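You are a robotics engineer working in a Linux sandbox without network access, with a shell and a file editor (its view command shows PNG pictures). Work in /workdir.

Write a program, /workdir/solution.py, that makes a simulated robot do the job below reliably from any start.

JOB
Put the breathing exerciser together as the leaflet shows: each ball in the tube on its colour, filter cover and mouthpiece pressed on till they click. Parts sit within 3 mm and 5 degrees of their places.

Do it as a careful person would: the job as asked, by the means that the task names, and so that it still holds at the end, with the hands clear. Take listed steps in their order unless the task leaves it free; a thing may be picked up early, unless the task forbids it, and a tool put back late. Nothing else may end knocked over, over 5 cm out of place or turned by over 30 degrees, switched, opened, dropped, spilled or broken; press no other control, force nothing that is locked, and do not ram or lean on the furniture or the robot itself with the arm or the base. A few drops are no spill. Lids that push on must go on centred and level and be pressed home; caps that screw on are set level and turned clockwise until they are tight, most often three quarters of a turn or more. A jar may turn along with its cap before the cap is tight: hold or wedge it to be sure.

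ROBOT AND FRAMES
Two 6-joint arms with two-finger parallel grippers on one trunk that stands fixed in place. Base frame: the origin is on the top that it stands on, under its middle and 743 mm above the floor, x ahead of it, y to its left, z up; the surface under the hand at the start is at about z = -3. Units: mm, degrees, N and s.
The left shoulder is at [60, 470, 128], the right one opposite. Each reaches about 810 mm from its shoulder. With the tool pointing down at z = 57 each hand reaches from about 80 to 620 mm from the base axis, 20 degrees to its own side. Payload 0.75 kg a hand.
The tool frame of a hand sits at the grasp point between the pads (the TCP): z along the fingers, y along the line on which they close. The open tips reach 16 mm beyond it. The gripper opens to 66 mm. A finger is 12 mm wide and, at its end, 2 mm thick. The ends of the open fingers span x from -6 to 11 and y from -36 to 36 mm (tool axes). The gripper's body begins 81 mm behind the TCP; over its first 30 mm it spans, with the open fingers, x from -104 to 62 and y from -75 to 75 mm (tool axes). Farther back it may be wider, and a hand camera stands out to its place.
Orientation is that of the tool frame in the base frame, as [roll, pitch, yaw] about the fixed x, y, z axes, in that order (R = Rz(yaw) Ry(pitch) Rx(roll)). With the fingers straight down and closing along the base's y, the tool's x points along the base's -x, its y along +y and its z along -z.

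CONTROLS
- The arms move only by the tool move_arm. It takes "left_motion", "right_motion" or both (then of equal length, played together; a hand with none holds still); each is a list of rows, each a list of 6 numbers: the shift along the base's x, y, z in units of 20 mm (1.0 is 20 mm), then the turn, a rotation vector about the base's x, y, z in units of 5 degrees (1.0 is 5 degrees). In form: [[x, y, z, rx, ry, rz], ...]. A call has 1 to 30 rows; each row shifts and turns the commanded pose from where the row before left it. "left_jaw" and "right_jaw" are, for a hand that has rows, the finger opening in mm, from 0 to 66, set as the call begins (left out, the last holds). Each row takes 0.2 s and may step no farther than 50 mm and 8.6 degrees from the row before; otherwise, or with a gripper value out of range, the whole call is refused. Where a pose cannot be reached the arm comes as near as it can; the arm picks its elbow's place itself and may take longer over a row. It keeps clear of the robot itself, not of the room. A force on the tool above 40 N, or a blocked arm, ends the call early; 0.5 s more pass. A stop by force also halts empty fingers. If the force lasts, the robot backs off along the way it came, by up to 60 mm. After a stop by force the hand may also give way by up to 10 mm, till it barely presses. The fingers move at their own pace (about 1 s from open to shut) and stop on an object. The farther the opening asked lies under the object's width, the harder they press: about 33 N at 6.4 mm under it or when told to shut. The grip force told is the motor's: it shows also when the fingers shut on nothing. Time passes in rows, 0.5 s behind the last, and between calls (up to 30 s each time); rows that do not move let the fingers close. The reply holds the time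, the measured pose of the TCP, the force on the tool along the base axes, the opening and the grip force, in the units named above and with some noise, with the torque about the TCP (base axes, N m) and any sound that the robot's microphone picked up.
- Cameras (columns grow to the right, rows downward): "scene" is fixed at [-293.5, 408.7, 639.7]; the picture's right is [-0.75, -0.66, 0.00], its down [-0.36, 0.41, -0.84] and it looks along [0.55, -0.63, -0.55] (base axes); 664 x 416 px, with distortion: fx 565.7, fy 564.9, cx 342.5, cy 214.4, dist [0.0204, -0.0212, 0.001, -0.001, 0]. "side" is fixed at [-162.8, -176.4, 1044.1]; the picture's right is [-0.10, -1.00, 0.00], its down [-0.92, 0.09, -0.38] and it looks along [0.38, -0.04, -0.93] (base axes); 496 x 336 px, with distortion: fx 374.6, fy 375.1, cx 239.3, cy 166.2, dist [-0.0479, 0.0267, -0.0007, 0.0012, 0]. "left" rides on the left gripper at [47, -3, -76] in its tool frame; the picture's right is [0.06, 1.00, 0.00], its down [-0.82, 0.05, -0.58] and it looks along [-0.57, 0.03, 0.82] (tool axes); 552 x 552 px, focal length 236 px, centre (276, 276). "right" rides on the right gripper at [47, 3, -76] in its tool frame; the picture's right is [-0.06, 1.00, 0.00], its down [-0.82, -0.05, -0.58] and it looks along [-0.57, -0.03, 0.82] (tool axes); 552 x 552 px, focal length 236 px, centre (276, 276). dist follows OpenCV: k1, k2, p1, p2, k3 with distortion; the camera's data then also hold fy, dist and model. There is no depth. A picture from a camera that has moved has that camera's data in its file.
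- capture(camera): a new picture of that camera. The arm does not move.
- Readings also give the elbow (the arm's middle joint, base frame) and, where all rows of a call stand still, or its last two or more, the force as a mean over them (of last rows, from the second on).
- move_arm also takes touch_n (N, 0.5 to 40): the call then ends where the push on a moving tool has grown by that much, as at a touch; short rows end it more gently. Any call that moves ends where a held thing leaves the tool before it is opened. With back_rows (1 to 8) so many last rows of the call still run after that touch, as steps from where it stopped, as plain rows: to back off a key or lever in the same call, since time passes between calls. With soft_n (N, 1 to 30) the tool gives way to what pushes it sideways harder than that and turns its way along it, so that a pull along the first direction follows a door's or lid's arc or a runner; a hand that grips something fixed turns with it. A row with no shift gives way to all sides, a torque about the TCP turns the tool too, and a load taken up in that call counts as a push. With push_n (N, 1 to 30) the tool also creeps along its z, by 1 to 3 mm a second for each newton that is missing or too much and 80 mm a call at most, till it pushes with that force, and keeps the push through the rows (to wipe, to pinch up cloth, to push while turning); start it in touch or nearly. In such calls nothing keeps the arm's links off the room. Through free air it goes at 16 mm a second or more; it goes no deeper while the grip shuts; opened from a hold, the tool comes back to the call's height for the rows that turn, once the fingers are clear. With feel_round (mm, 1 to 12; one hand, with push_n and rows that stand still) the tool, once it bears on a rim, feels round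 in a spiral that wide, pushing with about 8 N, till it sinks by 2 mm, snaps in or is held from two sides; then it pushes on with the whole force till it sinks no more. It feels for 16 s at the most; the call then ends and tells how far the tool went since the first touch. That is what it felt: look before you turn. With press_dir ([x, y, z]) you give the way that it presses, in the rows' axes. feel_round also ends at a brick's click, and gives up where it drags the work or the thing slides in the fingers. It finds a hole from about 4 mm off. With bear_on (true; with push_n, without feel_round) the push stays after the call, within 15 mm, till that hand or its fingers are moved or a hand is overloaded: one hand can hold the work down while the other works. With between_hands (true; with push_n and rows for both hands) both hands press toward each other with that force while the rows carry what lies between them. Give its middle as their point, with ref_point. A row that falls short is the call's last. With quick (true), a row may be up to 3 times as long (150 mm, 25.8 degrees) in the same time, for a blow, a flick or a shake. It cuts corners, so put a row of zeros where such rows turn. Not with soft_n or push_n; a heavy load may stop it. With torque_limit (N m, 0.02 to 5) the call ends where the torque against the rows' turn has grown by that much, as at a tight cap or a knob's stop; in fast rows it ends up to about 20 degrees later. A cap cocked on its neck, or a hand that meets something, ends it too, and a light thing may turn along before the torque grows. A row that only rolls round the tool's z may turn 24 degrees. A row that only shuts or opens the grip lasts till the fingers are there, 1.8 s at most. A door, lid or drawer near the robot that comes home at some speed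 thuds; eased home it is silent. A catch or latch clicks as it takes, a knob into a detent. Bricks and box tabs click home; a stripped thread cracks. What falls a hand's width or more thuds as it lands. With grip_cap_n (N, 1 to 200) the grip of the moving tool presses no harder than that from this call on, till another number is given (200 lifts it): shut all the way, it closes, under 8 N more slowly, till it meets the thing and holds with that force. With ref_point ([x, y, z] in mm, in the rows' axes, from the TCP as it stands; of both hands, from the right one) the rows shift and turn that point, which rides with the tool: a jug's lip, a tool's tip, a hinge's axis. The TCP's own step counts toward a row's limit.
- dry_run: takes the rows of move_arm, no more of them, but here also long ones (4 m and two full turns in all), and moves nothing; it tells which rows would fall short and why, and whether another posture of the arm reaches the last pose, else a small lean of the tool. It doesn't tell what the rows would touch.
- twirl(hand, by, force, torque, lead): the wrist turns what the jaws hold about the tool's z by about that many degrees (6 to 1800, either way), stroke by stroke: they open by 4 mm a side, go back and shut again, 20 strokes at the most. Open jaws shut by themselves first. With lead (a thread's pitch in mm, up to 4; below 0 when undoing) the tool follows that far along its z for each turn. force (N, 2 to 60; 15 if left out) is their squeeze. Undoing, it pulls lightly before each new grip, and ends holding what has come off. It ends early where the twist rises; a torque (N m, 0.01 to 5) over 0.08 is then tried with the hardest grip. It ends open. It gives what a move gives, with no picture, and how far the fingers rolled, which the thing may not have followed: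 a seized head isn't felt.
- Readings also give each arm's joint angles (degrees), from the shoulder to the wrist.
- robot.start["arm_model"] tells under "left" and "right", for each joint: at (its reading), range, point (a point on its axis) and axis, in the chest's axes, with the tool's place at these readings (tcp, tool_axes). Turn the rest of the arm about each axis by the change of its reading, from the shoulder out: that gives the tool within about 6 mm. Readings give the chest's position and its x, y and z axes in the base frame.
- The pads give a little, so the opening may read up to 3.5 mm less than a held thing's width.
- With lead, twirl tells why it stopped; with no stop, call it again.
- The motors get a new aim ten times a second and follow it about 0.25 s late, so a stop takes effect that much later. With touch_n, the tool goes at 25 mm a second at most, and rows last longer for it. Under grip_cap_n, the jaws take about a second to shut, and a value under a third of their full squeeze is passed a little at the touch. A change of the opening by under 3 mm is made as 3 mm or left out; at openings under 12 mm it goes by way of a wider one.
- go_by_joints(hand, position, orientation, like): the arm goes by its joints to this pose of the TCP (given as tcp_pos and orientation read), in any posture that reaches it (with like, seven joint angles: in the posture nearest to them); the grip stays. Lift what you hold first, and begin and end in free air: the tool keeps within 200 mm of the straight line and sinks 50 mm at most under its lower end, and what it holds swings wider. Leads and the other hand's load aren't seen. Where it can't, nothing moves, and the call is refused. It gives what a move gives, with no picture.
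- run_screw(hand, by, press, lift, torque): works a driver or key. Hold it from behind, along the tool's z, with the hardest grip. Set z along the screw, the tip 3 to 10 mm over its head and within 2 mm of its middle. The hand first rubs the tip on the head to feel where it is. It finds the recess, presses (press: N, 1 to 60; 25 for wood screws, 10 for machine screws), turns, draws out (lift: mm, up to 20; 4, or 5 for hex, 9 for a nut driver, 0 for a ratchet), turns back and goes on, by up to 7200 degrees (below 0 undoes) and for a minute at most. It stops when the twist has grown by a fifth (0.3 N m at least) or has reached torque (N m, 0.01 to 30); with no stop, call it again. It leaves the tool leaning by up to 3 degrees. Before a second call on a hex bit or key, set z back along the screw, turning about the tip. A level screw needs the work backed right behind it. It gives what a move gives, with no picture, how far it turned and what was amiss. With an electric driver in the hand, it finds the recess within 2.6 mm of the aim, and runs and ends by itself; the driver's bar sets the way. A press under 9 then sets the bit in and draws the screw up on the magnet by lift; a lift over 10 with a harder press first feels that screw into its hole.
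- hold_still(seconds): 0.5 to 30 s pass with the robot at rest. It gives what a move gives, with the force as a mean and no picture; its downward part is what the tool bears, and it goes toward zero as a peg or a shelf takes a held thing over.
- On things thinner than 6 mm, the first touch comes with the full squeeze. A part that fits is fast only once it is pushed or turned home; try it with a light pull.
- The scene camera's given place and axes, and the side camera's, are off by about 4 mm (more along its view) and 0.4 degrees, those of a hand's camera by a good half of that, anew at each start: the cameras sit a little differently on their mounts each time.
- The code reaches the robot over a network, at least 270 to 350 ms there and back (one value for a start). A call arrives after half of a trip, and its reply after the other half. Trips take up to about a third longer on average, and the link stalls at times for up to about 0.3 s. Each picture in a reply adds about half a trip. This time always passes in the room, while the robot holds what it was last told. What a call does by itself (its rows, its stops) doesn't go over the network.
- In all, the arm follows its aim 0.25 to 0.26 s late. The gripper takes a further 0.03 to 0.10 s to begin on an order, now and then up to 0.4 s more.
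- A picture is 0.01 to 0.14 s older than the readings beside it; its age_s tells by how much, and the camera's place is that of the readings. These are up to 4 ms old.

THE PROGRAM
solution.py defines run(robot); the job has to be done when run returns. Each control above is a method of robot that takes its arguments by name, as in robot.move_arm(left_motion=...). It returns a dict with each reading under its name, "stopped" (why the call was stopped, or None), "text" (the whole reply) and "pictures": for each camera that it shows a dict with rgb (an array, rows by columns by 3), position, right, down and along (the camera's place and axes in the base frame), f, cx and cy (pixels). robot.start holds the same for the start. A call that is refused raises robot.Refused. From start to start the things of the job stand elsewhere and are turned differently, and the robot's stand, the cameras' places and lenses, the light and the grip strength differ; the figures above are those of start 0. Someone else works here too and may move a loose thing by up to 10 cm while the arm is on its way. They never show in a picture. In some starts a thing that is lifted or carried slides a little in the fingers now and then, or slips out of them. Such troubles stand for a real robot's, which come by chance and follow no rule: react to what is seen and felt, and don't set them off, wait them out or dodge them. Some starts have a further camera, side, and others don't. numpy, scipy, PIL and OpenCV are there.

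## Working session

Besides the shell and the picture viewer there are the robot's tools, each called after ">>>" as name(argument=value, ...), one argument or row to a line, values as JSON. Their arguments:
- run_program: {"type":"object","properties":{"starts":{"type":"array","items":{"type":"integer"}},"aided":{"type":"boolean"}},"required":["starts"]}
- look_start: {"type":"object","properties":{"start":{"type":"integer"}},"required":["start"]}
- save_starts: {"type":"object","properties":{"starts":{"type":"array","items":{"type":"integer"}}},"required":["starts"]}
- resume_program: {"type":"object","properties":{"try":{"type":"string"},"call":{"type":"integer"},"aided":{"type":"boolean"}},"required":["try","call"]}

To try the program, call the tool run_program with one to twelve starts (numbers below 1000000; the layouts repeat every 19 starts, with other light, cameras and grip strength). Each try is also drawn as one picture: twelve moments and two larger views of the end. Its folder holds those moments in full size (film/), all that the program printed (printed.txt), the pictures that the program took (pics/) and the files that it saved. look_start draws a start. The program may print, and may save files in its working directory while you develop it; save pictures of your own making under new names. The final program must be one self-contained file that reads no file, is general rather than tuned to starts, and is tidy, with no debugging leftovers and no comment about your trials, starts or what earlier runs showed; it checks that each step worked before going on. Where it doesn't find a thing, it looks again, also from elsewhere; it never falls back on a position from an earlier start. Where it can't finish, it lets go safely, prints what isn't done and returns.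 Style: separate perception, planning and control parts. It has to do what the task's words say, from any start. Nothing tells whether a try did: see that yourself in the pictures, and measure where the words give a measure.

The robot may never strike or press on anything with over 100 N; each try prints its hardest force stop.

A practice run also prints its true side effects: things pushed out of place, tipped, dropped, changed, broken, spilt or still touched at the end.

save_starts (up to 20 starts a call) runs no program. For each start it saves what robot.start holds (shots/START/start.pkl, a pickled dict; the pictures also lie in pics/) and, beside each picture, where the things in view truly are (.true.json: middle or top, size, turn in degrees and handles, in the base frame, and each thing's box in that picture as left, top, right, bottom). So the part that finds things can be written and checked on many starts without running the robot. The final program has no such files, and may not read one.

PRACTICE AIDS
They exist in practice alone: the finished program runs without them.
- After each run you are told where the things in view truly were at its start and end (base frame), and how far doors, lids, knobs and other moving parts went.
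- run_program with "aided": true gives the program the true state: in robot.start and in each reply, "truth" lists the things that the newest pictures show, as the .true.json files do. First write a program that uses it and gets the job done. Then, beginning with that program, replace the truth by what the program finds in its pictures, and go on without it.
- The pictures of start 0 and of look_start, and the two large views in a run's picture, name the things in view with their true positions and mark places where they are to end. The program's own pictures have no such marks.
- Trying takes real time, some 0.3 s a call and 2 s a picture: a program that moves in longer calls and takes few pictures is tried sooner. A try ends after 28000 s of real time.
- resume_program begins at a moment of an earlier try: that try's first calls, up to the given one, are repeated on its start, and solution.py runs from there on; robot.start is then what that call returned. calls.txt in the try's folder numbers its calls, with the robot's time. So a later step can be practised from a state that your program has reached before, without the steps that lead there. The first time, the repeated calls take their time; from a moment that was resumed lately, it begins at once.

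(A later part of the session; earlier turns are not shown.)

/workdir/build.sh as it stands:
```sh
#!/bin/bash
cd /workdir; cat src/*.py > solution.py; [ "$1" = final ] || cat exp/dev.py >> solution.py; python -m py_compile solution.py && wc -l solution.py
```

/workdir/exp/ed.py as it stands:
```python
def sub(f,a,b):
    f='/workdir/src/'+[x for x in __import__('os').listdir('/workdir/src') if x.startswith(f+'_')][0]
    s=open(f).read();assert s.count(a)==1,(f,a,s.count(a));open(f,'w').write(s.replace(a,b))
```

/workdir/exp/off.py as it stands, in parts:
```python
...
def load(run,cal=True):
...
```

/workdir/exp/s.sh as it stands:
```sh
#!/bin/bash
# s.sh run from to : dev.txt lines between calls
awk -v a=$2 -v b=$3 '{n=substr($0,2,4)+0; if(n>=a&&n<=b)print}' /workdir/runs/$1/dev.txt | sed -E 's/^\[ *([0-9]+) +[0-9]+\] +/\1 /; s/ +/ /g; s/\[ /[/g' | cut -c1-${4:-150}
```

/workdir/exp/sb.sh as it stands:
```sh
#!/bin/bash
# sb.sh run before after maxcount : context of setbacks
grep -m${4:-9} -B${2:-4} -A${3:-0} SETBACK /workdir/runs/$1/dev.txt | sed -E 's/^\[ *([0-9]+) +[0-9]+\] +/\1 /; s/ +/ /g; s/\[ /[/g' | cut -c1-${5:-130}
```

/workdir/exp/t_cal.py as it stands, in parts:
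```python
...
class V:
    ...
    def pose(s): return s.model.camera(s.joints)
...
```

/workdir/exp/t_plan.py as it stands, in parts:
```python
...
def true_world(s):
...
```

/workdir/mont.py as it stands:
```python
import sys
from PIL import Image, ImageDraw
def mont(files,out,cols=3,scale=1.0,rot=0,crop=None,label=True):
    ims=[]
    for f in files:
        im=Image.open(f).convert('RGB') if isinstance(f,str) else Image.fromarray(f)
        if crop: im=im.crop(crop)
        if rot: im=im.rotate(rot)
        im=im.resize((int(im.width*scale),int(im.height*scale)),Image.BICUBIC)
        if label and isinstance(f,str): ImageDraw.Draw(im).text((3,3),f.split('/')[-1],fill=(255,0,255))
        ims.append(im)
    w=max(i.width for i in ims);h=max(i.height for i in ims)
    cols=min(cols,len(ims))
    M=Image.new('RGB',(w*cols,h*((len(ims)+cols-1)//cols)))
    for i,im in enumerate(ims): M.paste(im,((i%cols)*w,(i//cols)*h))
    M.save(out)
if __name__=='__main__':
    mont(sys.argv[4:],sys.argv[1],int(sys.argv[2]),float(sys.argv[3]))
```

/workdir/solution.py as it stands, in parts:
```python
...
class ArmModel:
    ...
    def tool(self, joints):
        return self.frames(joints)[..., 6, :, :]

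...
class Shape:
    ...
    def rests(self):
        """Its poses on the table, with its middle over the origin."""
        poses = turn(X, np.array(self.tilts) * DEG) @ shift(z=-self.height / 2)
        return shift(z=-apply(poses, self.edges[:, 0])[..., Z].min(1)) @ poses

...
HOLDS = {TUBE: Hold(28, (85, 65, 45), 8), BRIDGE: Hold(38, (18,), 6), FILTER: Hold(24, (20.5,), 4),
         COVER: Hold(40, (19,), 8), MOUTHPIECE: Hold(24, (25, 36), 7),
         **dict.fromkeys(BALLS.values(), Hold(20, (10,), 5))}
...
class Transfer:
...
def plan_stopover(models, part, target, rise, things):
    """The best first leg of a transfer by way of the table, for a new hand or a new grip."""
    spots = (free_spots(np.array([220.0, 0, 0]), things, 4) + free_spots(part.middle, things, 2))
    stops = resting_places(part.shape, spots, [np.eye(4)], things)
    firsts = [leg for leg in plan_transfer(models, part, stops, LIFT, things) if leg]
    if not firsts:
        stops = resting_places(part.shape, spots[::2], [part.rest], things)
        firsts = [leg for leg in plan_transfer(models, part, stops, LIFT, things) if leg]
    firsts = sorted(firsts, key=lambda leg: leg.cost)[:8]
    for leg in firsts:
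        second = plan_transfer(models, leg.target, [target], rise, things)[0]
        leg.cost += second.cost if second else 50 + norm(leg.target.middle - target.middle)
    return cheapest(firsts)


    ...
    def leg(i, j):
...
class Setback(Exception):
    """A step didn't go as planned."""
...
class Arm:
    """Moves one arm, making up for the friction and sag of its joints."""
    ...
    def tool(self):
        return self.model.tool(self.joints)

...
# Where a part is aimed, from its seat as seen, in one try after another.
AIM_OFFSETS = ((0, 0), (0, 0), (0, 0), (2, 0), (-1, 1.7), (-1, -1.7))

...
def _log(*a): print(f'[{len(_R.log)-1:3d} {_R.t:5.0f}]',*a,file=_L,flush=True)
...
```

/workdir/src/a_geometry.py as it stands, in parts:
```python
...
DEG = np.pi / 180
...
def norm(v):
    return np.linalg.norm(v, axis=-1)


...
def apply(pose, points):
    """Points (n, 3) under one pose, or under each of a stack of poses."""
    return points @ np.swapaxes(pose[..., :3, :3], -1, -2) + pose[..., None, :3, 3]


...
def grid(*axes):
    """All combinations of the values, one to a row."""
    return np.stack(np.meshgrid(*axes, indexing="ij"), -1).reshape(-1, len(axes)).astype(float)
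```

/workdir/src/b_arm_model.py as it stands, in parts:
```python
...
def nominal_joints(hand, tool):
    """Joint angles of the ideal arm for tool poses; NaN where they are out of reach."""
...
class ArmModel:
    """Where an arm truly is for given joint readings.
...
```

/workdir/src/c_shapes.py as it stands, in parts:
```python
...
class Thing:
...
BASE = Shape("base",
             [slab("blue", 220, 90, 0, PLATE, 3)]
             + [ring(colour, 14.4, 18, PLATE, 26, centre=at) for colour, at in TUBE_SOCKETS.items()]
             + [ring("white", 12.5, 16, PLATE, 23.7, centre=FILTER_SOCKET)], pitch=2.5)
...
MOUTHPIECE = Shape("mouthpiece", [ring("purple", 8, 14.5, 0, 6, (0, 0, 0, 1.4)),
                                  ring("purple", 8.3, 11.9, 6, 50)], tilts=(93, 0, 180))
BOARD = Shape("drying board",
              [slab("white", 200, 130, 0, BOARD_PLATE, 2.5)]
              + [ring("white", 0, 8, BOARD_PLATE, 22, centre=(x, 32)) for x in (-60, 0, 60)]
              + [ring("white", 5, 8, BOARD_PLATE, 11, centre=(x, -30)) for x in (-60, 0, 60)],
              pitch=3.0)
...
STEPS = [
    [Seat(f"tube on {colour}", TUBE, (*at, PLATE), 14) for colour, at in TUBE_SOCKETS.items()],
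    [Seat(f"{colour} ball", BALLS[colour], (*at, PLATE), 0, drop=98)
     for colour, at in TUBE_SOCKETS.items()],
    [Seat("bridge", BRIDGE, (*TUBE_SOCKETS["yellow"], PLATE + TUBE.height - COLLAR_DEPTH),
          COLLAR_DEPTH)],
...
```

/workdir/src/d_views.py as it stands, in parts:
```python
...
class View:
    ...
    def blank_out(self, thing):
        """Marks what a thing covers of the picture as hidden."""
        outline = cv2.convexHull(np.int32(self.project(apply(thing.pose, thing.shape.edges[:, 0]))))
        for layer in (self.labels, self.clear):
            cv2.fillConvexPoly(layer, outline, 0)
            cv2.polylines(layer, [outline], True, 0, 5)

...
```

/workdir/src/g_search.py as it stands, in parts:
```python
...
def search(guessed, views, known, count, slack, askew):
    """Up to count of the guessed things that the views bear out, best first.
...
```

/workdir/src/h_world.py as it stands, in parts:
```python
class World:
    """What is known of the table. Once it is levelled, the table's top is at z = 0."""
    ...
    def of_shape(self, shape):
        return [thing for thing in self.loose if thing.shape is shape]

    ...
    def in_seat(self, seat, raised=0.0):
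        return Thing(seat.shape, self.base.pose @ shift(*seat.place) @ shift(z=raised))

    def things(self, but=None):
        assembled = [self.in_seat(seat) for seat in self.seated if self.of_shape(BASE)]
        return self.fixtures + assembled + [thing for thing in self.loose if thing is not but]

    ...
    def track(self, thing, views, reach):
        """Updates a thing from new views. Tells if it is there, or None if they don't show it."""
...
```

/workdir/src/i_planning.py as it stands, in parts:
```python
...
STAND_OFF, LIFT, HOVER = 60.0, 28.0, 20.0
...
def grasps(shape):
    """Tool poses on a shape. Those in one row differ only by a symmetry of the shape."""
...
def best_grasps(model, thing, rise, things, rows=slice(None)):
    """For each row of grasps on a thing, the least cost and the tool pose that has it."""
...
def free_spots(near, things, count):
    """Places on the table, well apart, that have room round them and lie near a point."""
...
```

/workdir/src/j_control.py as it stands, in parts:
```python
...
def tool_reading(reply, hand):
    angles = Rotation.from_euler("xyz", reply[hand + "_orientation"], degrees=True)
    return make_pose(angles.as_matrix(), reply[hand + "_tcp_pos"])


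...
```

View /workdir/tmp/a.png

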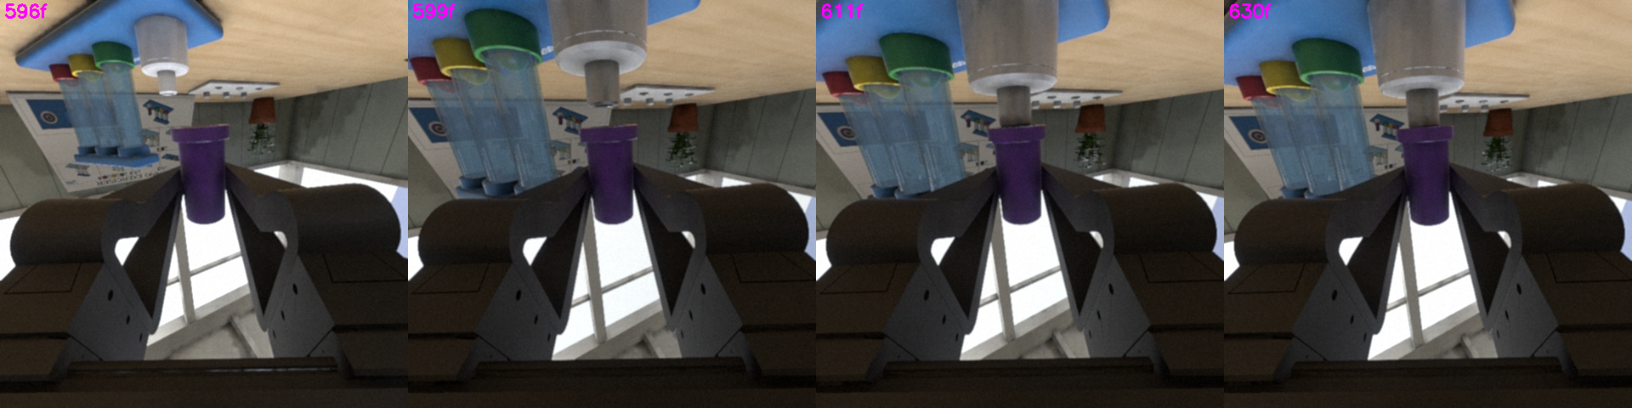

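```bash
cd /workdir && cat > exp/t_ref.py <<'E'
exec(open('/workdir/exp/off.py').read())
import re
SEATS={x.name:x for st in STEPS for x in st};R={}
for run in sys.argv[2:]:
    views,models,tr,notes=load(run);V={v.index:v for v in views};lines=open(f'runs/{run}/dev.txt').readlines()
    for k,l in enumerate(lines):
        m=re.search('PUSH (.*) True',l)
        if not m: continue
        seat=SEATS[m[1]];i=int(l[1:4]);pre=max(x for x in V if x<i-1)
        b=[n for n in notes if n['shape']=='exerciser' and n['views'][0]<i][-1];h=[n for n in notes if n['views']==[pre]][0]
        W=World();W.loose=[Thing(BASE,b['p1'])];W.seated=[SEATS[x] for x in b['seated']]
        P=np.array([np.array(re.search(r'press 0 \[(.*?)\]',x)[1].split(),float) for x in lines[:k] if 'press 0' in x and int(x[1:4])>pre])
        s0=W.in_seat(seat).pose[:3,3];P=P[(P[:,2]<s0[2]+seat.depth-4)]
        if not len(P): continue
        for x in b['views']+[pre]:
            V[x].blank_out(Thing(seat.shape,[n for n in notes if n['views']==[x] and n['frame'] is not None][0]['p1']))
        W.track(W.base,[V[x] for x in b['views']+[pre]],2);s1=W.in_seat(seat).pose[:3,3]
        R.setdefault(seat.shape.name,[]).append([*(P.mean(0)-s0)[:2],*(s1-s0)[:2]])
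pickle.dump(R,open(sys.argv[1],'wb'))
E
(python exp/t_ref.py tmp/r1.pkl 014_start{8,9,10,11} 012_start{4,5} & python exp/t_ref.py tmp/r2.pkl 014_start{12,13,14,15} 012_start{7,2}; wait); python - <<'E'
import pickle,numpy as np
A,B=[pickle.load(open(f'/workdir/tmp/r{k}.pkl','rb')) for k in (1,2)]
for n in A:
    x=np.array(A[n]+B[n]);N=lambda v:np.linalg.norm(v,axis=1);print(n,len(x),'before',N(x[:,:2]).mean().round(2),'after',N(x[:,:2]-x[:,2:]).mean().round(2),'shift',N(x[:,2:]).mean().round(2),N(x[:,2:]).max().round(2))
E
```

```text
tube 36 before 0.76 after 0.77 shift 0.13 0.75
bridge 12 before 0.57 after 0.61 shift 0.09 0.25
filter 11 before 0.57 after 0.6 shift 0.11 0.25
filter cover 10 before 0.69 after 0.72 shift 0.15 0.28
mouthpiece 9 before 0.49 after 0.63 shift 0.37 0.82
```

```bash
cd /workdir && python - <<'E'
exec(open('exp/ed.py').read())
sub('k','AIM_OFFSETS = ((0, 0), (0, 0), (0, 0), (2, 0), (-1, 1.7), (-1, -1.7))','''AIM_OFFSETS = ((0, 0), (0, 0), (0, 0), (1.4, 0), (-0.7, 1.2), (-0.7, -1.2),
               (-2, 0), (1, 1.7), (1, -1.7))''')
sub('i','spots[::2], [part.rest], things)','spots[::2], part.shape.rests[1:], things)')
sub('i','''    firsts = sorted(firsts, key=lambda leg: leg.cost)[:8]
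''','''    for leg in firsts:
        leg.cost += 100 * (1 - leg.target.pose[Z, Z])
    firsts = sorted(firsts, key=lambda leg: leg.cost)[:8]
''')
E
cat > exp/drop.py <<'E'

_DROP={};_rng=None
_send0=Arm.send
def _send(arm,commands,**o):
    global _rng
    if _rng is None: _rng=np.random.default_rng(int(abs(_R.start['left_tcp_pos'][0]*1e3+_R.start['right_tcp_pos'][1]*10))+SEED)
    if arm.held and len(commands)>6:
        sh=arm.held.shape
        if sh not in _DROP:
            _DROP[sh]=1
            if _rng.random()<ODDS.get(sh.name[-4:],0):
                k=_rng.integers(2,len(commands)-3);arm.held=None;w=HOLDS[sh].width
                _send0(arm,commands[:k]);_send0(arm,commands[k:k+4],**{arm.hand+'_jaw':w+8.});_send0(arm,[arm.command],**{arm.hand+'_jaw':w-9.})
                _log('INJECT',sh.name,arm.tool[:3,3]);raise Setback(f'the {sh.name} was dropped on purpose')
    return _send0(arm,commands,**o)
Arm.send=_send
E
./build.sh; cat exp/drop.py >> solution.py; echo "SEED=0;ODDS=dict(tube=.5,ball=.35,idge=.9,lter=.5,over=.6,iece=.6)" >> solution.py
```

```text
2108 solution.py
```

>>> run_program(
  starts=[16,17,18,2,3,5,6,12],
  aided=true,
)

```text
start 16: the program ran to its end; ended at 791 s after 525 calls; force stops 0; side effects: none; picture: runs/015_start16/film.png
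truly, at the start (base frame, mm): exerciser base middle [254.0, 40.0, 8.0], turned -180.0 degrees; clear tube middle [539.0, 403.0, 9.0], turned 166.0 degrees; red ball middle [491.0, 96.0, 5.0], turned 0.0 degrees; clear tube middle [298.0, 281.0, 45.0], turned -49.0 degrees; yellow ball middle [378.0, 119.0, 5.0], turned 121.0 degrees; clear tube middle [355.0, 280.0, 45.0], turned 122.0 degrees; green ball middle [342.0, 162.0, 5.0], turned 12.0 degrees; top bridge middle [270.0, -342.0, 6.0], turned 135.0 degrees; filter middle [262.0, -229.0, 7.0], turned -48.0 degrees; filter cover middle [106.0, -55.0, 17.0], turned 31.0 degrees; mouthpiece middle [347.0, -110.0, 8.0], turned -118.0 degrees; drying board middle [494.0, 251.0, 6.0], turned -104.0 degrees; exerciser leaflet middle [646.0, 60.0, 128.0], turned -103.0 degrees
truly, at the end (base frame, mm): exerciser base middle [255.0, 39.0, 8.0], turned -179.0 degrees; clear tube middle [285.0, 32.0, 57.0], turned -74.0 degrees; red ball middle [329.0, 32.0, 17.0], turned 54.0 degrees; clear tube middle [330.0, 32.0, 57.0], turned -58.0 degrees; yellow ball middle [285.0, 31.0, 17.0], turned 111.0 degrees; clear tube middle [240.0, 30.0, 57.0], turned 65.0 degrees; green ball middle [240.0, 31.0, 17.0], turned 55.0 degrees; top bridge middle [285.0, 31.0, 108.0], turned 2.0 degrees; filter middle [177.0, 30.0, 19.0], turned -76.0 degrees; filter cover middle [177.0, 29.0, 29.0], turned 162.0 degrees; mouthpiece middle [176.0, 28.0, 61.0], turned -75.0 degrees; drying board middle [494.0, 251.0, 6.0], turned -104.0 degrees
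Looking again: the yellow ball was dropped on purpose.
Looking again: the bridge was dropped on purpose.
The exerciser is put together.

start 17: the program ran to its end; ended at 747 s after 490 calls; force stops 0; side effects: none; picture: runs/015_start17/film.png
truly, at the start (base frame, mm): exerciser base middle [212.0, -194.0, 5.0], turned -101.0 degrees; clear tube middle [331.0, -120.0, 42.0], turned -177.0 degrees; red ball middle [535.0, 154.0, 2.0], turned -112.0 degrees; clear tube middle [393.0, 76.0, 50.0], turned 161.0 degrees; yellow ball middle [454.0, -221.0, 2.0], turned -84.0 degrees; clear tube middle [174.0, -42.0, 42.0], turned -8.0 degrees; green ball middle [340.0, -61.0, 2.0], turned 11.0 degrees; top bridge middle [443.0, -445.0, 3.0], turned 50.0 degrees; filter middle [385.0, -103.0, 4.0], turned -27.0 degrees; filter cover middle [215.0, -389.0, 14.0], turned -10.0 degrees; mouthpiece middle [376.0, -319.0, 5.0], turned 113.0 degrees; drying board middle [371.0, 147.0, 3.0], turned -78.0 degrees; exerciser leaflet middle [596.0, -117.0, 124.0], turned -87.0 degrees
truly, at the end (base frame, mm): exerciser base middle [212.0, -194.0, 5.0], turned -101.0 degrees; clear tube middle [216.0, -210.0, 54.0], turned -161.0 degrees; red ball middle [235.0, -120.0, 14.0], turned -94.0 degrees; clear tube middle [225.0, -166.0, 54.0], turned 177.0 degrees; yellow ball middle [225.0, -167.0, 14.0], turned -70.0 degrees; clear tube middle [234.0, -121.0, 54.0], turned -12.0 degrees; green ball middle [216.0, -211.0, 14.0], turned 42.0 degrees; top bridge middle [226.0, -165.0, 115.0], turned 79.0 degrees; filter middle [205.0, -272.0, 16.0], turned 130.0 degrees; filter cover middle [205.0, -272.0, 26.0], turned -127.0 degrees; mouthpiece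 middle [205.0, -272.0, 58.0], turned -76.0 degrees; pot of basil middle [573.0, 423.0, 117.0], turned -75.0 degrees
Looking again: the bridge was dropped on purpose.
Looking again: the bridge isn't where it was.
Looking again: the filter was dropped on purpose.
Looking again: the mouthpiece was dropped on purpose.
The exerciser is put together.

start 18: the program ran to its end; ended at 1153 s after 724 calls; force stops 0; side effects: none; picture: runs/015_start18/film.png
truly, at the start (base frame, mm): exerciser base middle [187.0, -12.0, 8.0], turned -131.0 degrees; clear tube middle [232.0, 314.0, 45.0], turned 107.0 degrees; red ball middle [472.0, -3.0, 5.0], turned -58.0 degrees; clear tube middle [354.0, 418.0, 45.0], turned 158.0 degrees; yellow ball middle [376.0, 282.0, 13.0], turned -59.0 degrees; clear tube middle [604.0, 320.0, 45.0], turned -15.0 degrees; green ball middle [537.0, 285.0, 5.0], turned -46.0 degrees; top bridge middle [521.0, -309.0, 6.0], turned 37.0 degrees; filter middle [343.0, 48.0, 7.0], turned 116.0 degrees; filter cover middle [359.0, -11.0, 17.0], turned 53.0 degrees; mouthpiece middle [376.0, -220.0, 9.0], turned 167.0 degrees; drying board middle [408.0, 247.0, 6.0], turned -88.0 degrees; exerciser leaflet middle [642.0, 16.0, 128.0], turned -87.0 degrees; pot of basil middle [619.0, 556.0, 120.0], turned -75.0 degrees
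truly, at the end (base frame, mm): exerciser base middle [187.0, -12.0, 8.0], turned -132.0 degrees; clear tube middle [184.0, -28.0, 57.0], turned 63.0 degrees; red ball middle [243.0, 39.0, 17.0], turned -163.0 degrees; clear tube middle [244.0, 39.0, 57.0], turned 96.0 degrees; yellow ball middle [215.0, 5.0, 17.0], turned 32.0 degrees; clear tube middle [214.0, 5.0, 57.0], turned -137.0 degrees; green ball middle [184.0, -28.0, 17.0], turned -70.0 degrees; top bridge middle [213.0, 5.0, 108.0], turned 48.0 degrees; filter middle [141.0, -75.0, 19.0], turned 105.0 degrees; filter cover middle [141.0, -75.0, 30.0], turned 64.0 degrees; mouthpiece middle [141.0, -76.0, 62.0], turned -12.0 degrees; drying board middle [408.0, 247.0, 6.0], turned -88.0 degrees; pot of basil middle [619.0, 556.0, 120.0], turned -75.0 degrees
Looking again: the red ball was dropped on purpose.
Looking again: the yellow ball was dropped on purpose.
Looking again: the bridge was dropped on purpose.
Looking again: the filter was dropped on purpose.
Looking again: the filter cover was dropped on purpose.
Looking again: the mouthpiece was dropped on purpose.
The exerciser is put together.

start 2: the program ran to its end; ended at 1032 s after 645 calls; force stops 0; side effects: none; picture: runs/015_start2/film.png
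truly, at the start (base frame, mm): exerciser base middle [301.0, -96.0, 6.0], turned 13.0 degrees; clear tube middle [338.0, 198.0, 43.0], turned -110.0 degrees; red ball middle [360.0, 348.0, 3.0], turned 20.0 degrees; clear tube middle [237.0, 34.0, 43.0], turned -87.0 degrees; yellow ball middle [614.0, 270.0, 3.0], turned 97.0 degrees; clear tube middle [466.0, 0.0, 43.0], turned 154.0 degrees; green ball middle [360.0, 50.0, 3.0], turned -119.0 degrees; top bridge middle [311.0, -469.0, 4.0], turned -40.0 degrees; filter middle [526.0, -312.0, 5.0], turned -144.0 degrees; filter cover middle [380.0, -272.0, 15.0], turned 7.0 degrees; mouthpiece middle [593.0, -333.0, 7.0], turned 119.0 degrees; drying board middle [450.0, 179.0, 4.0], turned -87.0 degrees; exerciser leaflet middle [667.0, -64.0, 126.0], turned -86.0 degrees
truly, at the end (base frame, mm): exerciser base middle [301.0, -95.0, 6.0], turned 13.0 degrees; clear tube middle [226.0, -104.0, 55.0], turned -147.0 degrees; red ball middle [227.0, -105.0, 15.0], turned -87.0 degrees; clear tube middle [314.0, -84.0, 55.0], turned -97.0 degrees; yellow ball middle [271.0, -93.0, 15.0], turned 156.0 degrees; clear tube middle [270.0, -94.0, 55.0], turned 117.0 degrees; green ball middle [314.0, -83.0, 15.0], turned -121.0 degrees; top bridge middle [270.0, -94.0, 106.0], turned 13.0 degrees; filter middle [376.0, -70.0, 17.0], turned 119.0 degrees; filter cover middle [375.0, -70.0, 28.0], turned -121.0 degrees; mouthpiece middle [375.0, -69.0, 59.0], turned -50.0 degrees; pot of basil middle [632.0, 480.0, 118.0], turned -75.0 degrees
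Looking again: the green ball was dropped on purpose.
Looking again: the red ball was dropped on purpose.
Looking again: the yellow ball was dropped on purpose.
Looking again: the bridge was dropped on purpose.
Looking again: the filter was dropped on purpose.
Looking again: the filter cover isn't where it was.
Looking again: the filter cover was dropped on purpose.
The exerciser is put together.

start 3: the program ran to its end; ended at 1433 s after 857 calls; force stops 0; side effects: none; picture: runs/015_start3/film.png
truly, at the start (base frame, mm): exerciser base middle [227.0, -155.0, 11.0], turned -37.0 degrees; clear tube middle [305.0, 342.0, 48.0], turned -98.0 degrees; red ball middle [433.0, -36.0, 8.0], turned -69.0 degrees; clear tube middle [364.0, 42.0, 48.0], turned -97.0 degrees; yellow ball middle [289.0, 221.0, 8.0], turned -5.0 degrees; clear tube middle [176.0, 138.0, 48.0], turned -87.0 degrees; green ball middle [382.0, 236.0, 16.0], turned 68.0 degrees; top bridge middle [446.0, -418.0, 9.0], turned 93.0 degrees; filter middle [366.0, -342.0, 10.0], turned -45.0 degrees; filter cover middle [297.0, -357.0, 20.0], turned -88.0 degrees; mouthpiece middle [99.0, -302.0, 12.0], turned -31.0 degrees; drying board middle [384.0, 177.0, 9.0], turned -92.0 degrees; exerciser leaflet middle [570.0, -73.0, 131.0], turned -91.0 degrees
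truly, at the end (base frame, mm): exerciser base middle [227.0, -158.0, 11.0], turned -38.0 degrees; clear tube middle [243.0, -160.0, 60.0], turned -113.0 degrees; red ball middle [172.0, -105.0, 20.0], turned -4.0 degrees; clear tube middle [208.0, -133.0, 60.0], turned 40.0 degrees; yellow ball middle [208.0, -133.0, 20.0], turned -98.0 degrees; clear tube middle [172.0, -105.0, 60.0], turned -101.0 degrees; green ball middle [243.0, -160.0, 20.0], turned 29.0 degrees; top bridge middle [211.0, -135.0, 121.0], turned 142.0 degrees; filter middle [293.0, -199.0, 22.0], turned -165.0 degrees; filter cover middle [293.0, -199.0, 33.0], turned -70.0 degrees; mouthpiece middle [99.0, -302.0, 12.0], turned -31.0 degrees; pot of basil middle [581.0, 466.0, 123.0], turned -79.0 degrees; drying board middle [384.0, 177.0, 9.0], turned -92.0 degrees
Looking again: the tube was dropped on purpose.
Looking again: the yellow ball was dropped on purpose.
Looking again: the bridge isn't where it was.
Looking again: the bridge was dropped on purpose.
Looking again: the filter was dropped on purpose.
Looking again: the filter cover was dropped on purpose.
Looking again: the hand met something.
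Looking again: the hand met something.
Looking again: the hand met something.
Looking again: the hand met something.
Not done: mouthpiece.

start 5: the program ran to its end; ended at 937 s after 574 calls; force stops 0; side effects: none; picture: runs/015_start5/film.png
truly, at the start (base frame, mm): exerciser base middle [240.0, 79.0, 7.0], turned -140.0 degrees; clear tube middle [314.0, 293.0, 44.0], turned 29.0 degrees; red ball middle [257.0, 314.0, 4.0], turned 53.0 degrees; clear tube middle [496.0, 403.0, 52.0], turned 123.0 degrees; yellow ball middle [407.0, 89.0, 4.0], turned 105.0 degrees; clear tube middle [485.0, 321.0, 52.0], turned -151.0 degrees; green ball middle [459.0, 176.0, 4.0], turned -55.0 degrees; top bridge middle [299.0, -255.0, 5.0], turned -116.0 degrees; filter middle [427.0, 2.0, 6.0], turned 48.0 degrees; filter cover middle [373.0, -127.0, 16.0], turned 174.0 degrees; mouthpiece middle [176.0, -259.0, 7.0], turned -89.0 degrees; drying board middle [432.0, 339.0, 5.0], turned -98.0 degrees; exerciser leaflet middle [588.0, 44.0, 126.0], turned -95.0 degrees
truly, at the end (base frame, mm): exerciser base middle [241.0, 80.0, 7.0], turned -141.0 degrees; clear tube middle [304.0, 121.0, 56.0], turned -1.0 degrees; red ball middle [304.0, 122.0, 16.0], turned -33.0 degrees; clear tube middle [235.0, 64.0, 56.0], turned 81.0 degrees; yellow ball middle [270.0, 92.0, 16.0], turned 13.0 degrees; clear tube middle [269.0, 92.0, 56.0], turned 66.0 degrees; green ball middle [235.0, 64.0, 16.0], turned -111.0 degrees; top bridge middle [272.0, 94.0, 117.0], turned -141.0 degrees; filter middle [185.0, 25.0, 18.0], turned -34.0 degrees; filter cover middle [185.0, 24.0, 28.0], turned 174.0 degrees; mouthpiece middle [185.0, 24.0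, 59.0], turned -172.0 degrees; drying board middle [432.0, 339.0, 5.0], turned -98.0 degrees
Looking again: the tube was dropped on purpose.
Looking again: the green ball was dropped on purpose.
Looking again: the bridge was dropped on purpose.
Looking again: the filter was dropped on purpose.
Looking again: the filter isn't where it was.
Looking again: the filter cover was dropped on purpose.
Looking again: the mouthpiece was dropped on purpose.
The exerciser is put together.

start 6: the program ran to its end; ended at 1053 s after 668 calls; force stops 0; side effects: none; picture: runs/015_start6/film.png
truly, at the start (base frame, mm): exerciser base middle [446.0, 5.0, 9.0], turned 64.0 degrees; clear tube middle [263.0, 181.0, 46.0], turned -86.0 degrees; red ball middle [282.0, 355.0, 6.0], turned -49.0 degrees; clear tube middle [472.0, 401.0, 10.0], turned -9.0 degrees; yellow ball middle [292.0, 91.0, 6.0], turned 135.0 degrees; clear tube middle [629.0, 272.0, 46.0], turned 72.0 degrees; green ball middle [414.0, 166.0, 14.0], turned 116.0 degrees; top bridge middle [485.0, -329.0, 7.0], turned 100.0 degrees; filter middle [192.0, -403.0, 8.0], turned 84.0 degrees; filter cover middle [381.0, -297.0, 18.0], turned 159.0 degrees; mouthpiece middle [290.0, -177.0, 9.0], turned -59.0 degrees; drying board middle [474.0, 235.0, 7.0], turned -98.0 degrees; exerciser leaflet middle [634.0, -42.0, 129.0], turned -98.0 degrees
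truly, at the end (base frame, mm): exerciser base middle [446.0, 4.0, 9.0], turned 64.0 degrees; clear tube middle [426.0, -19.0, 58.0], turned 53.0 degrees; red ball middle [406.0, -58.0, 18.0], turned -94.0 degrees; clear tube middle [406.0, -59.0, 58.0], turned -161.0 degrees; yellow ball middle [425.0, -17.0, 18.0], turned 125.0 degrees; clear tube middle [445.0, 21.0, 58.0], turned 53.0 degrees; green ball middle [444.0, 22.0, 18.0], turned 59.0 degrees; top bridge middle [426.0, -19.0, 109.0], turned 64.0 degrees; filter middle [473.0, 77.0, 20.0], turned 98.0 degrees; filter cover middle [473.0, 78.0, 31.0], turned -102.0 degrees; mouthpiece middle [473.0, 79.0, 62.0], turned -47.0 degrees; drying board middle [474.0, 235.0, 7.0], turned -98.0 degrees
Looking again: the tube was dropped on purpose.
Looking again: the green ball was dropped on purpose.
Looking again: the bridge was dropped on purpose.
Looking again: the filter was dropped on purpose.
Looking again: the filter cover was dropped on purpose.
The exerciser is put together.

start 12: the program ran to its end; ended at 1462 s after 861 calls; force stops 0; side effects: none; picture: runs/015_start12/film.png
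truly, at the start (base frame, mm): exerciser base middle [222.0, -45.0, 13.0], turned -148.0 degrees; clear tube middle [298.0, 422.0, 50.0], turned 59.0 degrees; red ball middle [234.0, 284.0, 10.0], turned 105.0 degrees; clear tube middle [225.0, 84.0, 50.0], turned -59.0 degrees; yellow ball middle [465.0, 212.0, 10.0], turned 83.0 degrees; clear tube middle [261.0, 168.0, 50.0], turned 77.0 degrees; green ball middle [439.0, -12.0, 10.0], turned 140.0 degrees; top bridge middle [351.0, -148.0, 11.0], turned -152.0 degrees; filter middle [448.0, -103.0, 12.0], turned -28.0 degrees; filter cover middle [296.0, -355.0, 22.0], turned 22.0 degrees; mouthpiece middle [441.0, -383.0, 13.0], turned -161.0 degrees; drying board middle [355.0, 250.0, 11.0], turned -76.0 degrees; exerciser leaflet middle [595.0, -48.0, 132.0], turned -76.0 degrees
truly, at the end (base frame, mm): exerciser base middle [222.0, -46.0, 13.0], turned -148.0 degrees; clear tube middle [213.0, -61.0, 62.0], turned 4.0 degrees; red ball middle [290.0, -13.0, 22.0], turned -8.0 degrees; clear tube middle [252.0, -38.0, 62.0], turned 35.0 degrees; yellow ball middle [252.0, -37.0, 22.0], turned 21.0 degrees; clear tube middle [290.0, -14.0, 62.0], turned 72.0 degrees; green ball middle [213.0, -62.0, 22.0], turned -143.0 degrees; top bridge middle [252.0, -36.0, 123.0], turned -149.0 degrees; filter middle [159.0, -93.0, 24.0], turned 111.0 degrees; filter cover middle [159.0, -94.0, 34.0], turned -43.0 degrees; mouthpiece middle [441.0, -383.0, 13.0], turned -161.0 degrees; pot of basil middle [477.0, 581.0, 125.0], turned -64.0 degrees; drying board middle [355.0, 250.0, 11.0], turned -76.0 degrees
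Looking again: the tube was dropped on purpose.
Looking again: the green ball was dropped on purpose.
Looking again: the yellow ball was dropped on purpose.
Looking again: the bridge was dropped on purpose.
Looking again: the filter was dropped on purpose.
Looking again: the filter cover was dropped on purpose.
Looking again: the hand met something.
Not done: mouthpiece.
```

```bash
cd /workdir; python - <<'E'
import pickle,re
for s in (16,17,18,2,3,5,6,12):
    L=pickle.load(open(f'runs/015_start{s}/log.pkl','rb'));o=[]
    for l in open(f'runs/015_start{s}/dev.txt'):
        m=re.search(r'INJECT (.*) \[(.*)\]',l)
        if m and m[1]!='tube':
            i=int(l[1:4]);p=[float(x) for x in m[2].split()];t=[t for n,k,r in L[i+3:] if n=='capture' for t in r['truth'] if t['name'].endswith(m[1])][0]
            o.append(f"{m[1][-4:]}@{i} z{p[2]:.0f} d{((t['centre'][0]-p[0])**2+(t['centre'][1]-p[1])**2)**.5:.0f}"+('' if 'ball' in m[1] else f" t{t['tilt']}"))
    print(s,'; '.join(o))
E
exp/sb.sh 015_start3 5 0 1 110;exp/sb.sh 015_start12 6 1 1 110; grep -E "PICK mouth" runs/015_start{3,12}/dev.txt | sed -E 's/ +/ /g' | cut -c24-160; grep -E "(PUSH|HOME) bridge" runs/015_start{17,5,3,12}/dev.txt | sed -E 's/ +/ /g'| cut -c9-100
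```

```text
16 ball@195 z150 d457; idge@315 z136 d47 t0
17 idge@258 z170 d107 t180; lter@335 z102 d132 t90; iece@438 z105 d72 t93
18 ball@203 z97 d73; ball@397 z153 d98; idge@448 z150 d170 t0; lter@513 z91 d145 t180; over@575 z191 d214 t124; iece@664 z136 d65 t93
2 ball@168 z148 d34; ball@196 z158 d149; ball@268 z162 d64; idge@316 z152 d135 t0; lter@379 z64 d82 t90; over@457 z78 d188 t90
3 ball@227 z143 d118; idge@355 z162 d193 t180; lter@467 z104 d127 t180; over@531 z82 d98 t0
5 ball@208 z154 d692; idge@289 z174 d111 t180; lter@357 z89 d188 t180; over@438 z98 d259 t90; iece@503 z96 d194 t93
6 ball@281 z148 d31; idge@333 z174 d71 t0; lter@398 z77 d171 t180; over@527 z83 d280 t90
12 ball@203 z159 d121; ball@273 z153 d62; idge@324 z176 d218 t180; lter@398 z102 d132 t90; over@457 z94 d206 t90
54 home_in 3 [-0.2 0.4 1.1 0.1 -0.3 -0.1]
55 gap 19 26.6 30.9
57 fit tube held [365.3 47.1 77.6] d [-1.6 1.5 -0.7] [0.7 1.6 -0.1] 0.76
57 fit tube held [366.5 44.2 76.6] d [-0.4 -1.4 -1.7] [-1.1 1. -0.1] 0.76
60 INJECT tube [181.5 -100.3 141.9]
60 SETBACK the tube was dropped on purpose
49 fit tube [221.6 83.2 50. ] d [-0. 0.5 0.1] [-0. -0. -10.8] 0.71
51 fit tube [221.7 83.4 50. ] d [0. 0.2 0. ] [-0. -0. 2.8] 0.84
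54 home_in 3 [0.1 0. -0.1 -0. -0.2 -0. ]
55 gap 19 26.8 27.8
57 fit tube held [221.8 82.4 78.4] d [0.2 -0.2 1.7] [-0.7 -0.5 0.2] 0.76
60 INJECT tube [287.1 -16.6 138.3]
60 SETBACK the tube was dropped on purpose
61 travel left [287.1 -16.6 148.3] err [-0.6 0.7 -2.6 0.2 0.2 -0. ] 0.0s
:[628 1026] PICK mouthpiece right cost 7.1 [ 103.8 -299.6 13.7] -> [ 296.3 -194.8 65.4] tilt 19 80 held [28.3 -0. 13.3]
:[696 1148] PICK mouthpiece right cost 5.7 [ 103.8 -298.7 14.4] -> [ 296.2 -194.9 65.2] tilt 19 80 held [28.3 -0. 13.3]
:[765 1269] PICK mouthpiece right cost 7.2 [ 103.6 -299.6 13.8] -> [ 296.2 -195. 65.3] tilt 20 80 held [28.3 0. 13.3]
:[834 1392] PICK mouthpiece right cost 7.1 [ 103.6 -299.4 13.8] -> [ 296.2 -194.8 65.5] tilt 20 80 held [28.3 0. 13.3]
t:[836 1413] PICK mouthpiece right cost 7.6 [ 436.9 -385.4 13.8] -> [155.6 -95.4 65.4] tilt 20 80 held [28.3 0. 13.3]
_start17/dev.txt:[316 498] PUSH bridge True short 0.1 [1.8 0.3] 11
_start17/dev.txt:[320 504] HOME bridge True
_start5/dev.txt:[339 580] PUSH bridge True short -0.8 [0.8 1.2] 18
_start5/dev.txt:[343 586] HOME bridge True
_start3/dev.txt:[401 657] PUSH bridge True short 0.6 [1.2 1.8] 10
_start3/dev.txt:[405 662] HOME bridge True
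_start12/dev.txt:[367 591] PUSH bridge True short 0.6 [0.6 1. ] 8
_start12/dev.txt:[371 596] HOME bridge False
_start12/dev.txt:[381 612] HOME bridge True
```

```bash
cd /workdir && for r in 3 12; do a=$(grep -m1 "met some" runs/015_start$r/dev.txt | cut -c2-4); exp/s.sh 015_start$r $((a-10)) $a 110 | tail -5; python - $r $a <<'E'
import pickle,sys
L=pickle.load(open(f'runs/015_start{sys.argv[1]}/log.pkl','rb'));a=int(sys.argv[2])
for i in range(a-5,a+1):
    n,k,r=L[i]
    if n=='move_arm': print(i,r['right_tcp_pos'],r['right_wrist_force'],r['right_finger_gap'],r['right_joint angles'])
print([t for n,k,r in L[a-10:] if n=='capture' for t in r['truth'] if t['name']=='mouthpiece'][0])
E
grep refresh runs/015_start$r/dev.txt | tail -7 | sed -E 's/ +/ /g; s/base.*board[^t]*t[0-9]//' | cut -c1-90; done
```

```text
629 travel right [128.1 -293.2 78.1] err [-0.2 1.7 -0.3 0.2 -0. 0.4] 0.0s
630 gap 39 38.7 0.0
631 fit mouthpiece [102.1 -300.5 11.2] d [-1.7 -0.9 -2.6] [0. 0.1 -0.8] 0.97
633 fit mouthpiece [102.1 -300.5 10.9] d [-0. -0. -0.2] [0. 0.1 0.2] 0.98
638 SETBACK the hand met something
634 [111.3, -305.9, 30.7] [-0.1, 0.0, 3.1] 38.7 [59.3, -6.9, 0.0, 143.3, 12.9, 63.0, 83.0]
635 [109.3, -306.6, 21.8] [1.2, 1.2, 2.2] 38.7 [59.6, -6.7, 0.0, 145.0, 13.5, 59.6, 82.3]
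636 [109.0, -306.1, 20.4] [1.8, -2.4, 14.4] 37.8 [59.4, -6.5, 0.0, 145.2, 14.0, 59.0, 82.1]
637 [109.2, -305.9, 20.1] [4.1, -2.9, 26.5] 37.1 [59.3, -6.5, 0.0, 145.3, 14.1, 58.8, 82.0]
638 [109.1, -305.9, 20.1] [0.1, -3.6, 15.1] 37.4 [59.4, -6.6, 0.0, 145.4, 14.1, 58.7, 82.0]
{'name': 'mouthpiece', 'centre': [99.0, -302.0, 12.0], 'size': [29.0, 29.0, 50.0], 'yaw': -31.0, 'tilt': 93, 'foot_top_z': [-4.0, 28.0]}
[650 1063] refresh 1.1s  mouthpiece[ 102.7 -299.5 11.9]t93
[696 1148] refresh 1.7s  mouthpiece[ 103.8 -298.7 14.4]t92
[719 1184] refresh 1.2s  mouthpiece[ 102.8 -299.4 11.3]t93
[765 1269] refresh 1.7s  mouthpiece[ 103.6 -299.6 13.8]t93
[788 1307] refresh 1.2s  mouthpiece[ 102.8 -299.4 12.1]t93
[834 1392] refresh 1.7s  mouthpiece[ 103.6 -299.4 13.8]t93
[856 1429] refresh 1.1s  mouthpiece[ 102.7 -299.5 11.7]t93
838 travel right [424.8 -407.8 78. ] err [0.4 -0.2 -2.9 0.1 -0.1 0.4] 0.0s
839 gap 39 38.8 0.1
840 fit mouthpiece [436.5 -385.3 12.1] d [-0.4 0.2 -1.7] [0. -0.1 0.2] 0.99
842 fit mouthpiece [436.3 -385.3 12. ] d [-0.2 -0. -0. ] [0.1 -0.2 0.1] 0.99
848 SETBACK the hand met something
843 [436.9, -393.6, 33.5] [0.3, -0.9, 2.5] 38.8 [1.6, 11.3, 0.0, 118.3, 28.0, 44.6, 148.3]
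844 [437.8, -391.4, 25.9] [0.9, -0.9, 2.1] 38.8 [2.0, 12.2, 0.0, 118.9, 28.9, 42.8, 148.0]
845 [436.9, -390.5, 22.8] [-3.6, -2.7, 11.8] 38.2 [2.2, 12.2, 0.0, 119.6, 29.4, 41.5, 147.7]
846 [437.1, -390.5, 22.7] [-7.8, -3.6, 14.0] 37.8 [2.3, 12.2, 0.0, 119.6, 29.1, 41.4, 148.3]
847 [437.1, -390.6, 22.5] [-12.4, -5.2, 19.4] 37.8 [2.3, 12.2, 0.0, 119.7, 29.2, 41.2, 148.2]
848 [438.4, -390.0, 23.2] [-1.7, -0.6, 1.5] 38.8 [2.3, 12.1, 0.0, 119.7, 29.5, 41.0, 147.1]
{'name': 'mouthpiece', 'centre': [441.0, -383.0, 13.0], 'size': [29.0, 29.0, 50.0], 'yaw': -161.0, 'tilt': 93, 'foot_top_z': [-3.0, 29.0]}
[606 982] refresh 1.5s  mouthpiece[ 436.8 -385.4 13.5]t93
[652 1068] refresh 1.5s  mouthpiece[ 436.8 -385.4 13.7]t93
[698 1154] refresh 1.6s  mouthpiece[ 436.8 -385.4 13.7]t93
[744 1240] refresh 1.6s  mouthpiece[ 436.9 -385.2 13.7]t93
[790 1327] refresh 1.6s  mouthpiece[ 436.8 -385.3 13.7]t93
[836 1413] refresh 1.6s  mouthpiece[ 436.9 -385.4 13.8]t93
[860 1458] refresh 0.6s  mouthpiece[ 436.9 -385.6 13.1]t93
```

```bash
cd /workdir && python exp/t_plan.py 12; grep refresh runs/015_start12/dev.txt | tail -3 | head -1 | cut -c1-200; cat > exp/t_tip.py <<'E'
exec(open('/workdir/exp/off.py').read())
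import re
for run in sorted(glob.glob('runs/01[45]_*')):
    L=pickle.load(open(run+'/log.pkl','rb'));E,_=pickle.load(open(run+'/cal2.pkl','rb'));o=[];what=None
    for l in open(run+'/dev.txt'):
        m=re.search(r'PICK (.*) (left|right)',l)
        if m: what,h=m[1],m[2]
        f=re.search(r'fit (\w+ ball|mouthpiece)\s+\[(.*?)\]',l)
        if f: z=float(f[2].split()[2])
        if what and what[-4:] in('ball','iece') and ('home_in' in l or 'met some' in l):
            i=int(l[1:4])-('met' in l);r=L[i][2];M=ArmModel(h);M.errors=E[h];T=M.tool(nominal_joints(h,tool_reading(r,h)))
            low=apply(T,grid((-1.4,8.8),(-19,19),(16,)))[:,2].min()
            if what[-1]=='e' or r[h+'_wrist_force'][2]>5: o.append(f"{what[-4]}{h[0]} z{z:.1f} tip{low:.1f} F{r[h+'_wrist_force'][2]:.0f}")
            what=None
    print(run[5:],'; '.join(o))
E
python exp/t_tip.py
```

```text
12 19s tubeL0.3(10,10) tubeL0.4(10,10) tubeL0.8(10,10) ballR1.8(10,0) ballL1.8(0,10) ballL2.2(10,10) idgeR0.8(0,0) lterR1.5(10,10) overR1.8(20,20) [missing]
[790  1327] refresh 1.6s base[218.2 -48.4  12.9]t1 drying board[351.4 248.4  11.8]t1 mouthpiece[ 436.8 -385.3   13.7]t93
014_start10 ir z13.1 tip4.6 F2
014_start11 ir z14.2 tip5.3 F1
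014_start12 
014_start13 ir z10.9 tip3.2 F3
014_start14 ir z12.3 tip4.9 F1
014_start15 ir z12.4 tip4.6 F2
014_start8 ir z12.4 tip5.8 F-1; il z13.1 tip4.8 F2
014_start9 ir z12.2 tip5.4 F2; ir z13.4 tip4.1 F1
015_start12 ir z12.0 tip0.5 F19
015_start16 ir z13.4 tip5.6 F2
015_start17 ir z11.8 tip4.8 F3; ir z12.6 tip4.8 F2
015_start18 ir z13.7 tip5.6 F2; ir z14.4 tip5.4 F2
015_start2 ir z12.4 tip1.4 F6
015_start3 ir z10.9 tip0.3 F26; ir z11.1 tip0.3 F28; ir z11.2 tip0.2 F27; ir z11.3 tip0.3 F22
015_start5 ir z13.7 tip4.5 F1; ir z12.8 tip5.0 F3
015_start6 ir z13.0 tip4.1 F1; il z23.7 tip26.2 F1
```

```bash
cd /workdir && python - <<'E'
__name__='x'
exec(open('/workdir/exp/t_plan.py').read())
w=true_world(12);w.seated=[x for st in STEPS[:-1] for x in st];w.loose=[t for t in w.loose if t.shape in(BASE,BOARD,MOUTHPIECE)]
p=w.of_shape(MOUTHPIECE)[0];th=w.things(but=p);M=ArmModel('right');seat=STEPS[-1][0]
np.set_printoptions(precision=1)
print(p.pose[:3,2]);print(best_grasps(M,p,LIFT,th)[0][:23]);print(best_grasps(M,w.in_seat(seat),36,th)[0][:23])
T=p.pose@grasps(MOUTHPIECE)[:23];k=T[...,2,2].argmin(1);T=T[range(23),k];print((nominal_joints('right',T)/DEG).round()[[0,2,4,6,7,15,16,18,20,22]])
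sp=free_spots(np.array([220.0, 0, 0]), th, 4) + free_spots(p.middle, th, 2);print([s[:2,3] for s in sp])
for s in sp[3:]: print(best_grasps(M,Thing(MOUTHPIECE,s),LIFT,th)[0][[0,1,2,3,4,5,17,18,19,20,21,22,23,24,25,26,27,41,42,43,44,45]])
E
```

```text
[-0.9 -0.3 -0.1]
[inf inf inf inf inf inf inf inf inf inf inf inf inf inf inf inf inf inf 1.3 0.8 0.7 0.7 0.8]
[inf inf inf 3.2 2.4 1.8 1.5 1.1 0.8 0.6 0.6 0.7 0.7 0.7 0.9 1.1 1.3 2.  inf inf inf inf inf]
[[  14.   27.   94.   -2.   76.  175.]
 [  13.   15.  112.    0.   50.  173.]
 [  11.    7.  129.    8.   22.  165.]
 [   9.    6.  143.  150.   13.   23.]
 [   8.   10.  148.  163.   31.    8.]
 [   8.    9.  147.  163.   29. -171.]
 [   9.    6.  141.  146.   12. -154.]
 [  11.    8.  127.    8.   23.  -14.]
 [  13.   16.  110.    0.   51.   -7.]
 [  14.   29.   92.   -2.   77.   -5.]]
[array([170.,  60.]), array([230., 100.]), array([170., 140.]), array([110., 100.]), array([ 410., -380.]), array([ 410., -300.])]
[inf inf inf inf inf inf inf inf inf inf inf inf inf inf inf inf inf inf inf inf inf inf]
[inf inf inf inf inf 1.8 inf inf inf inf inf inf inf inf inf inf 3.4 inf inf inf inf inf]
[inf inf inf inf inf 1.7 inf inf inf inf inf inf inf inf inf inf 3.4 inf inf inf inf inf]
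```

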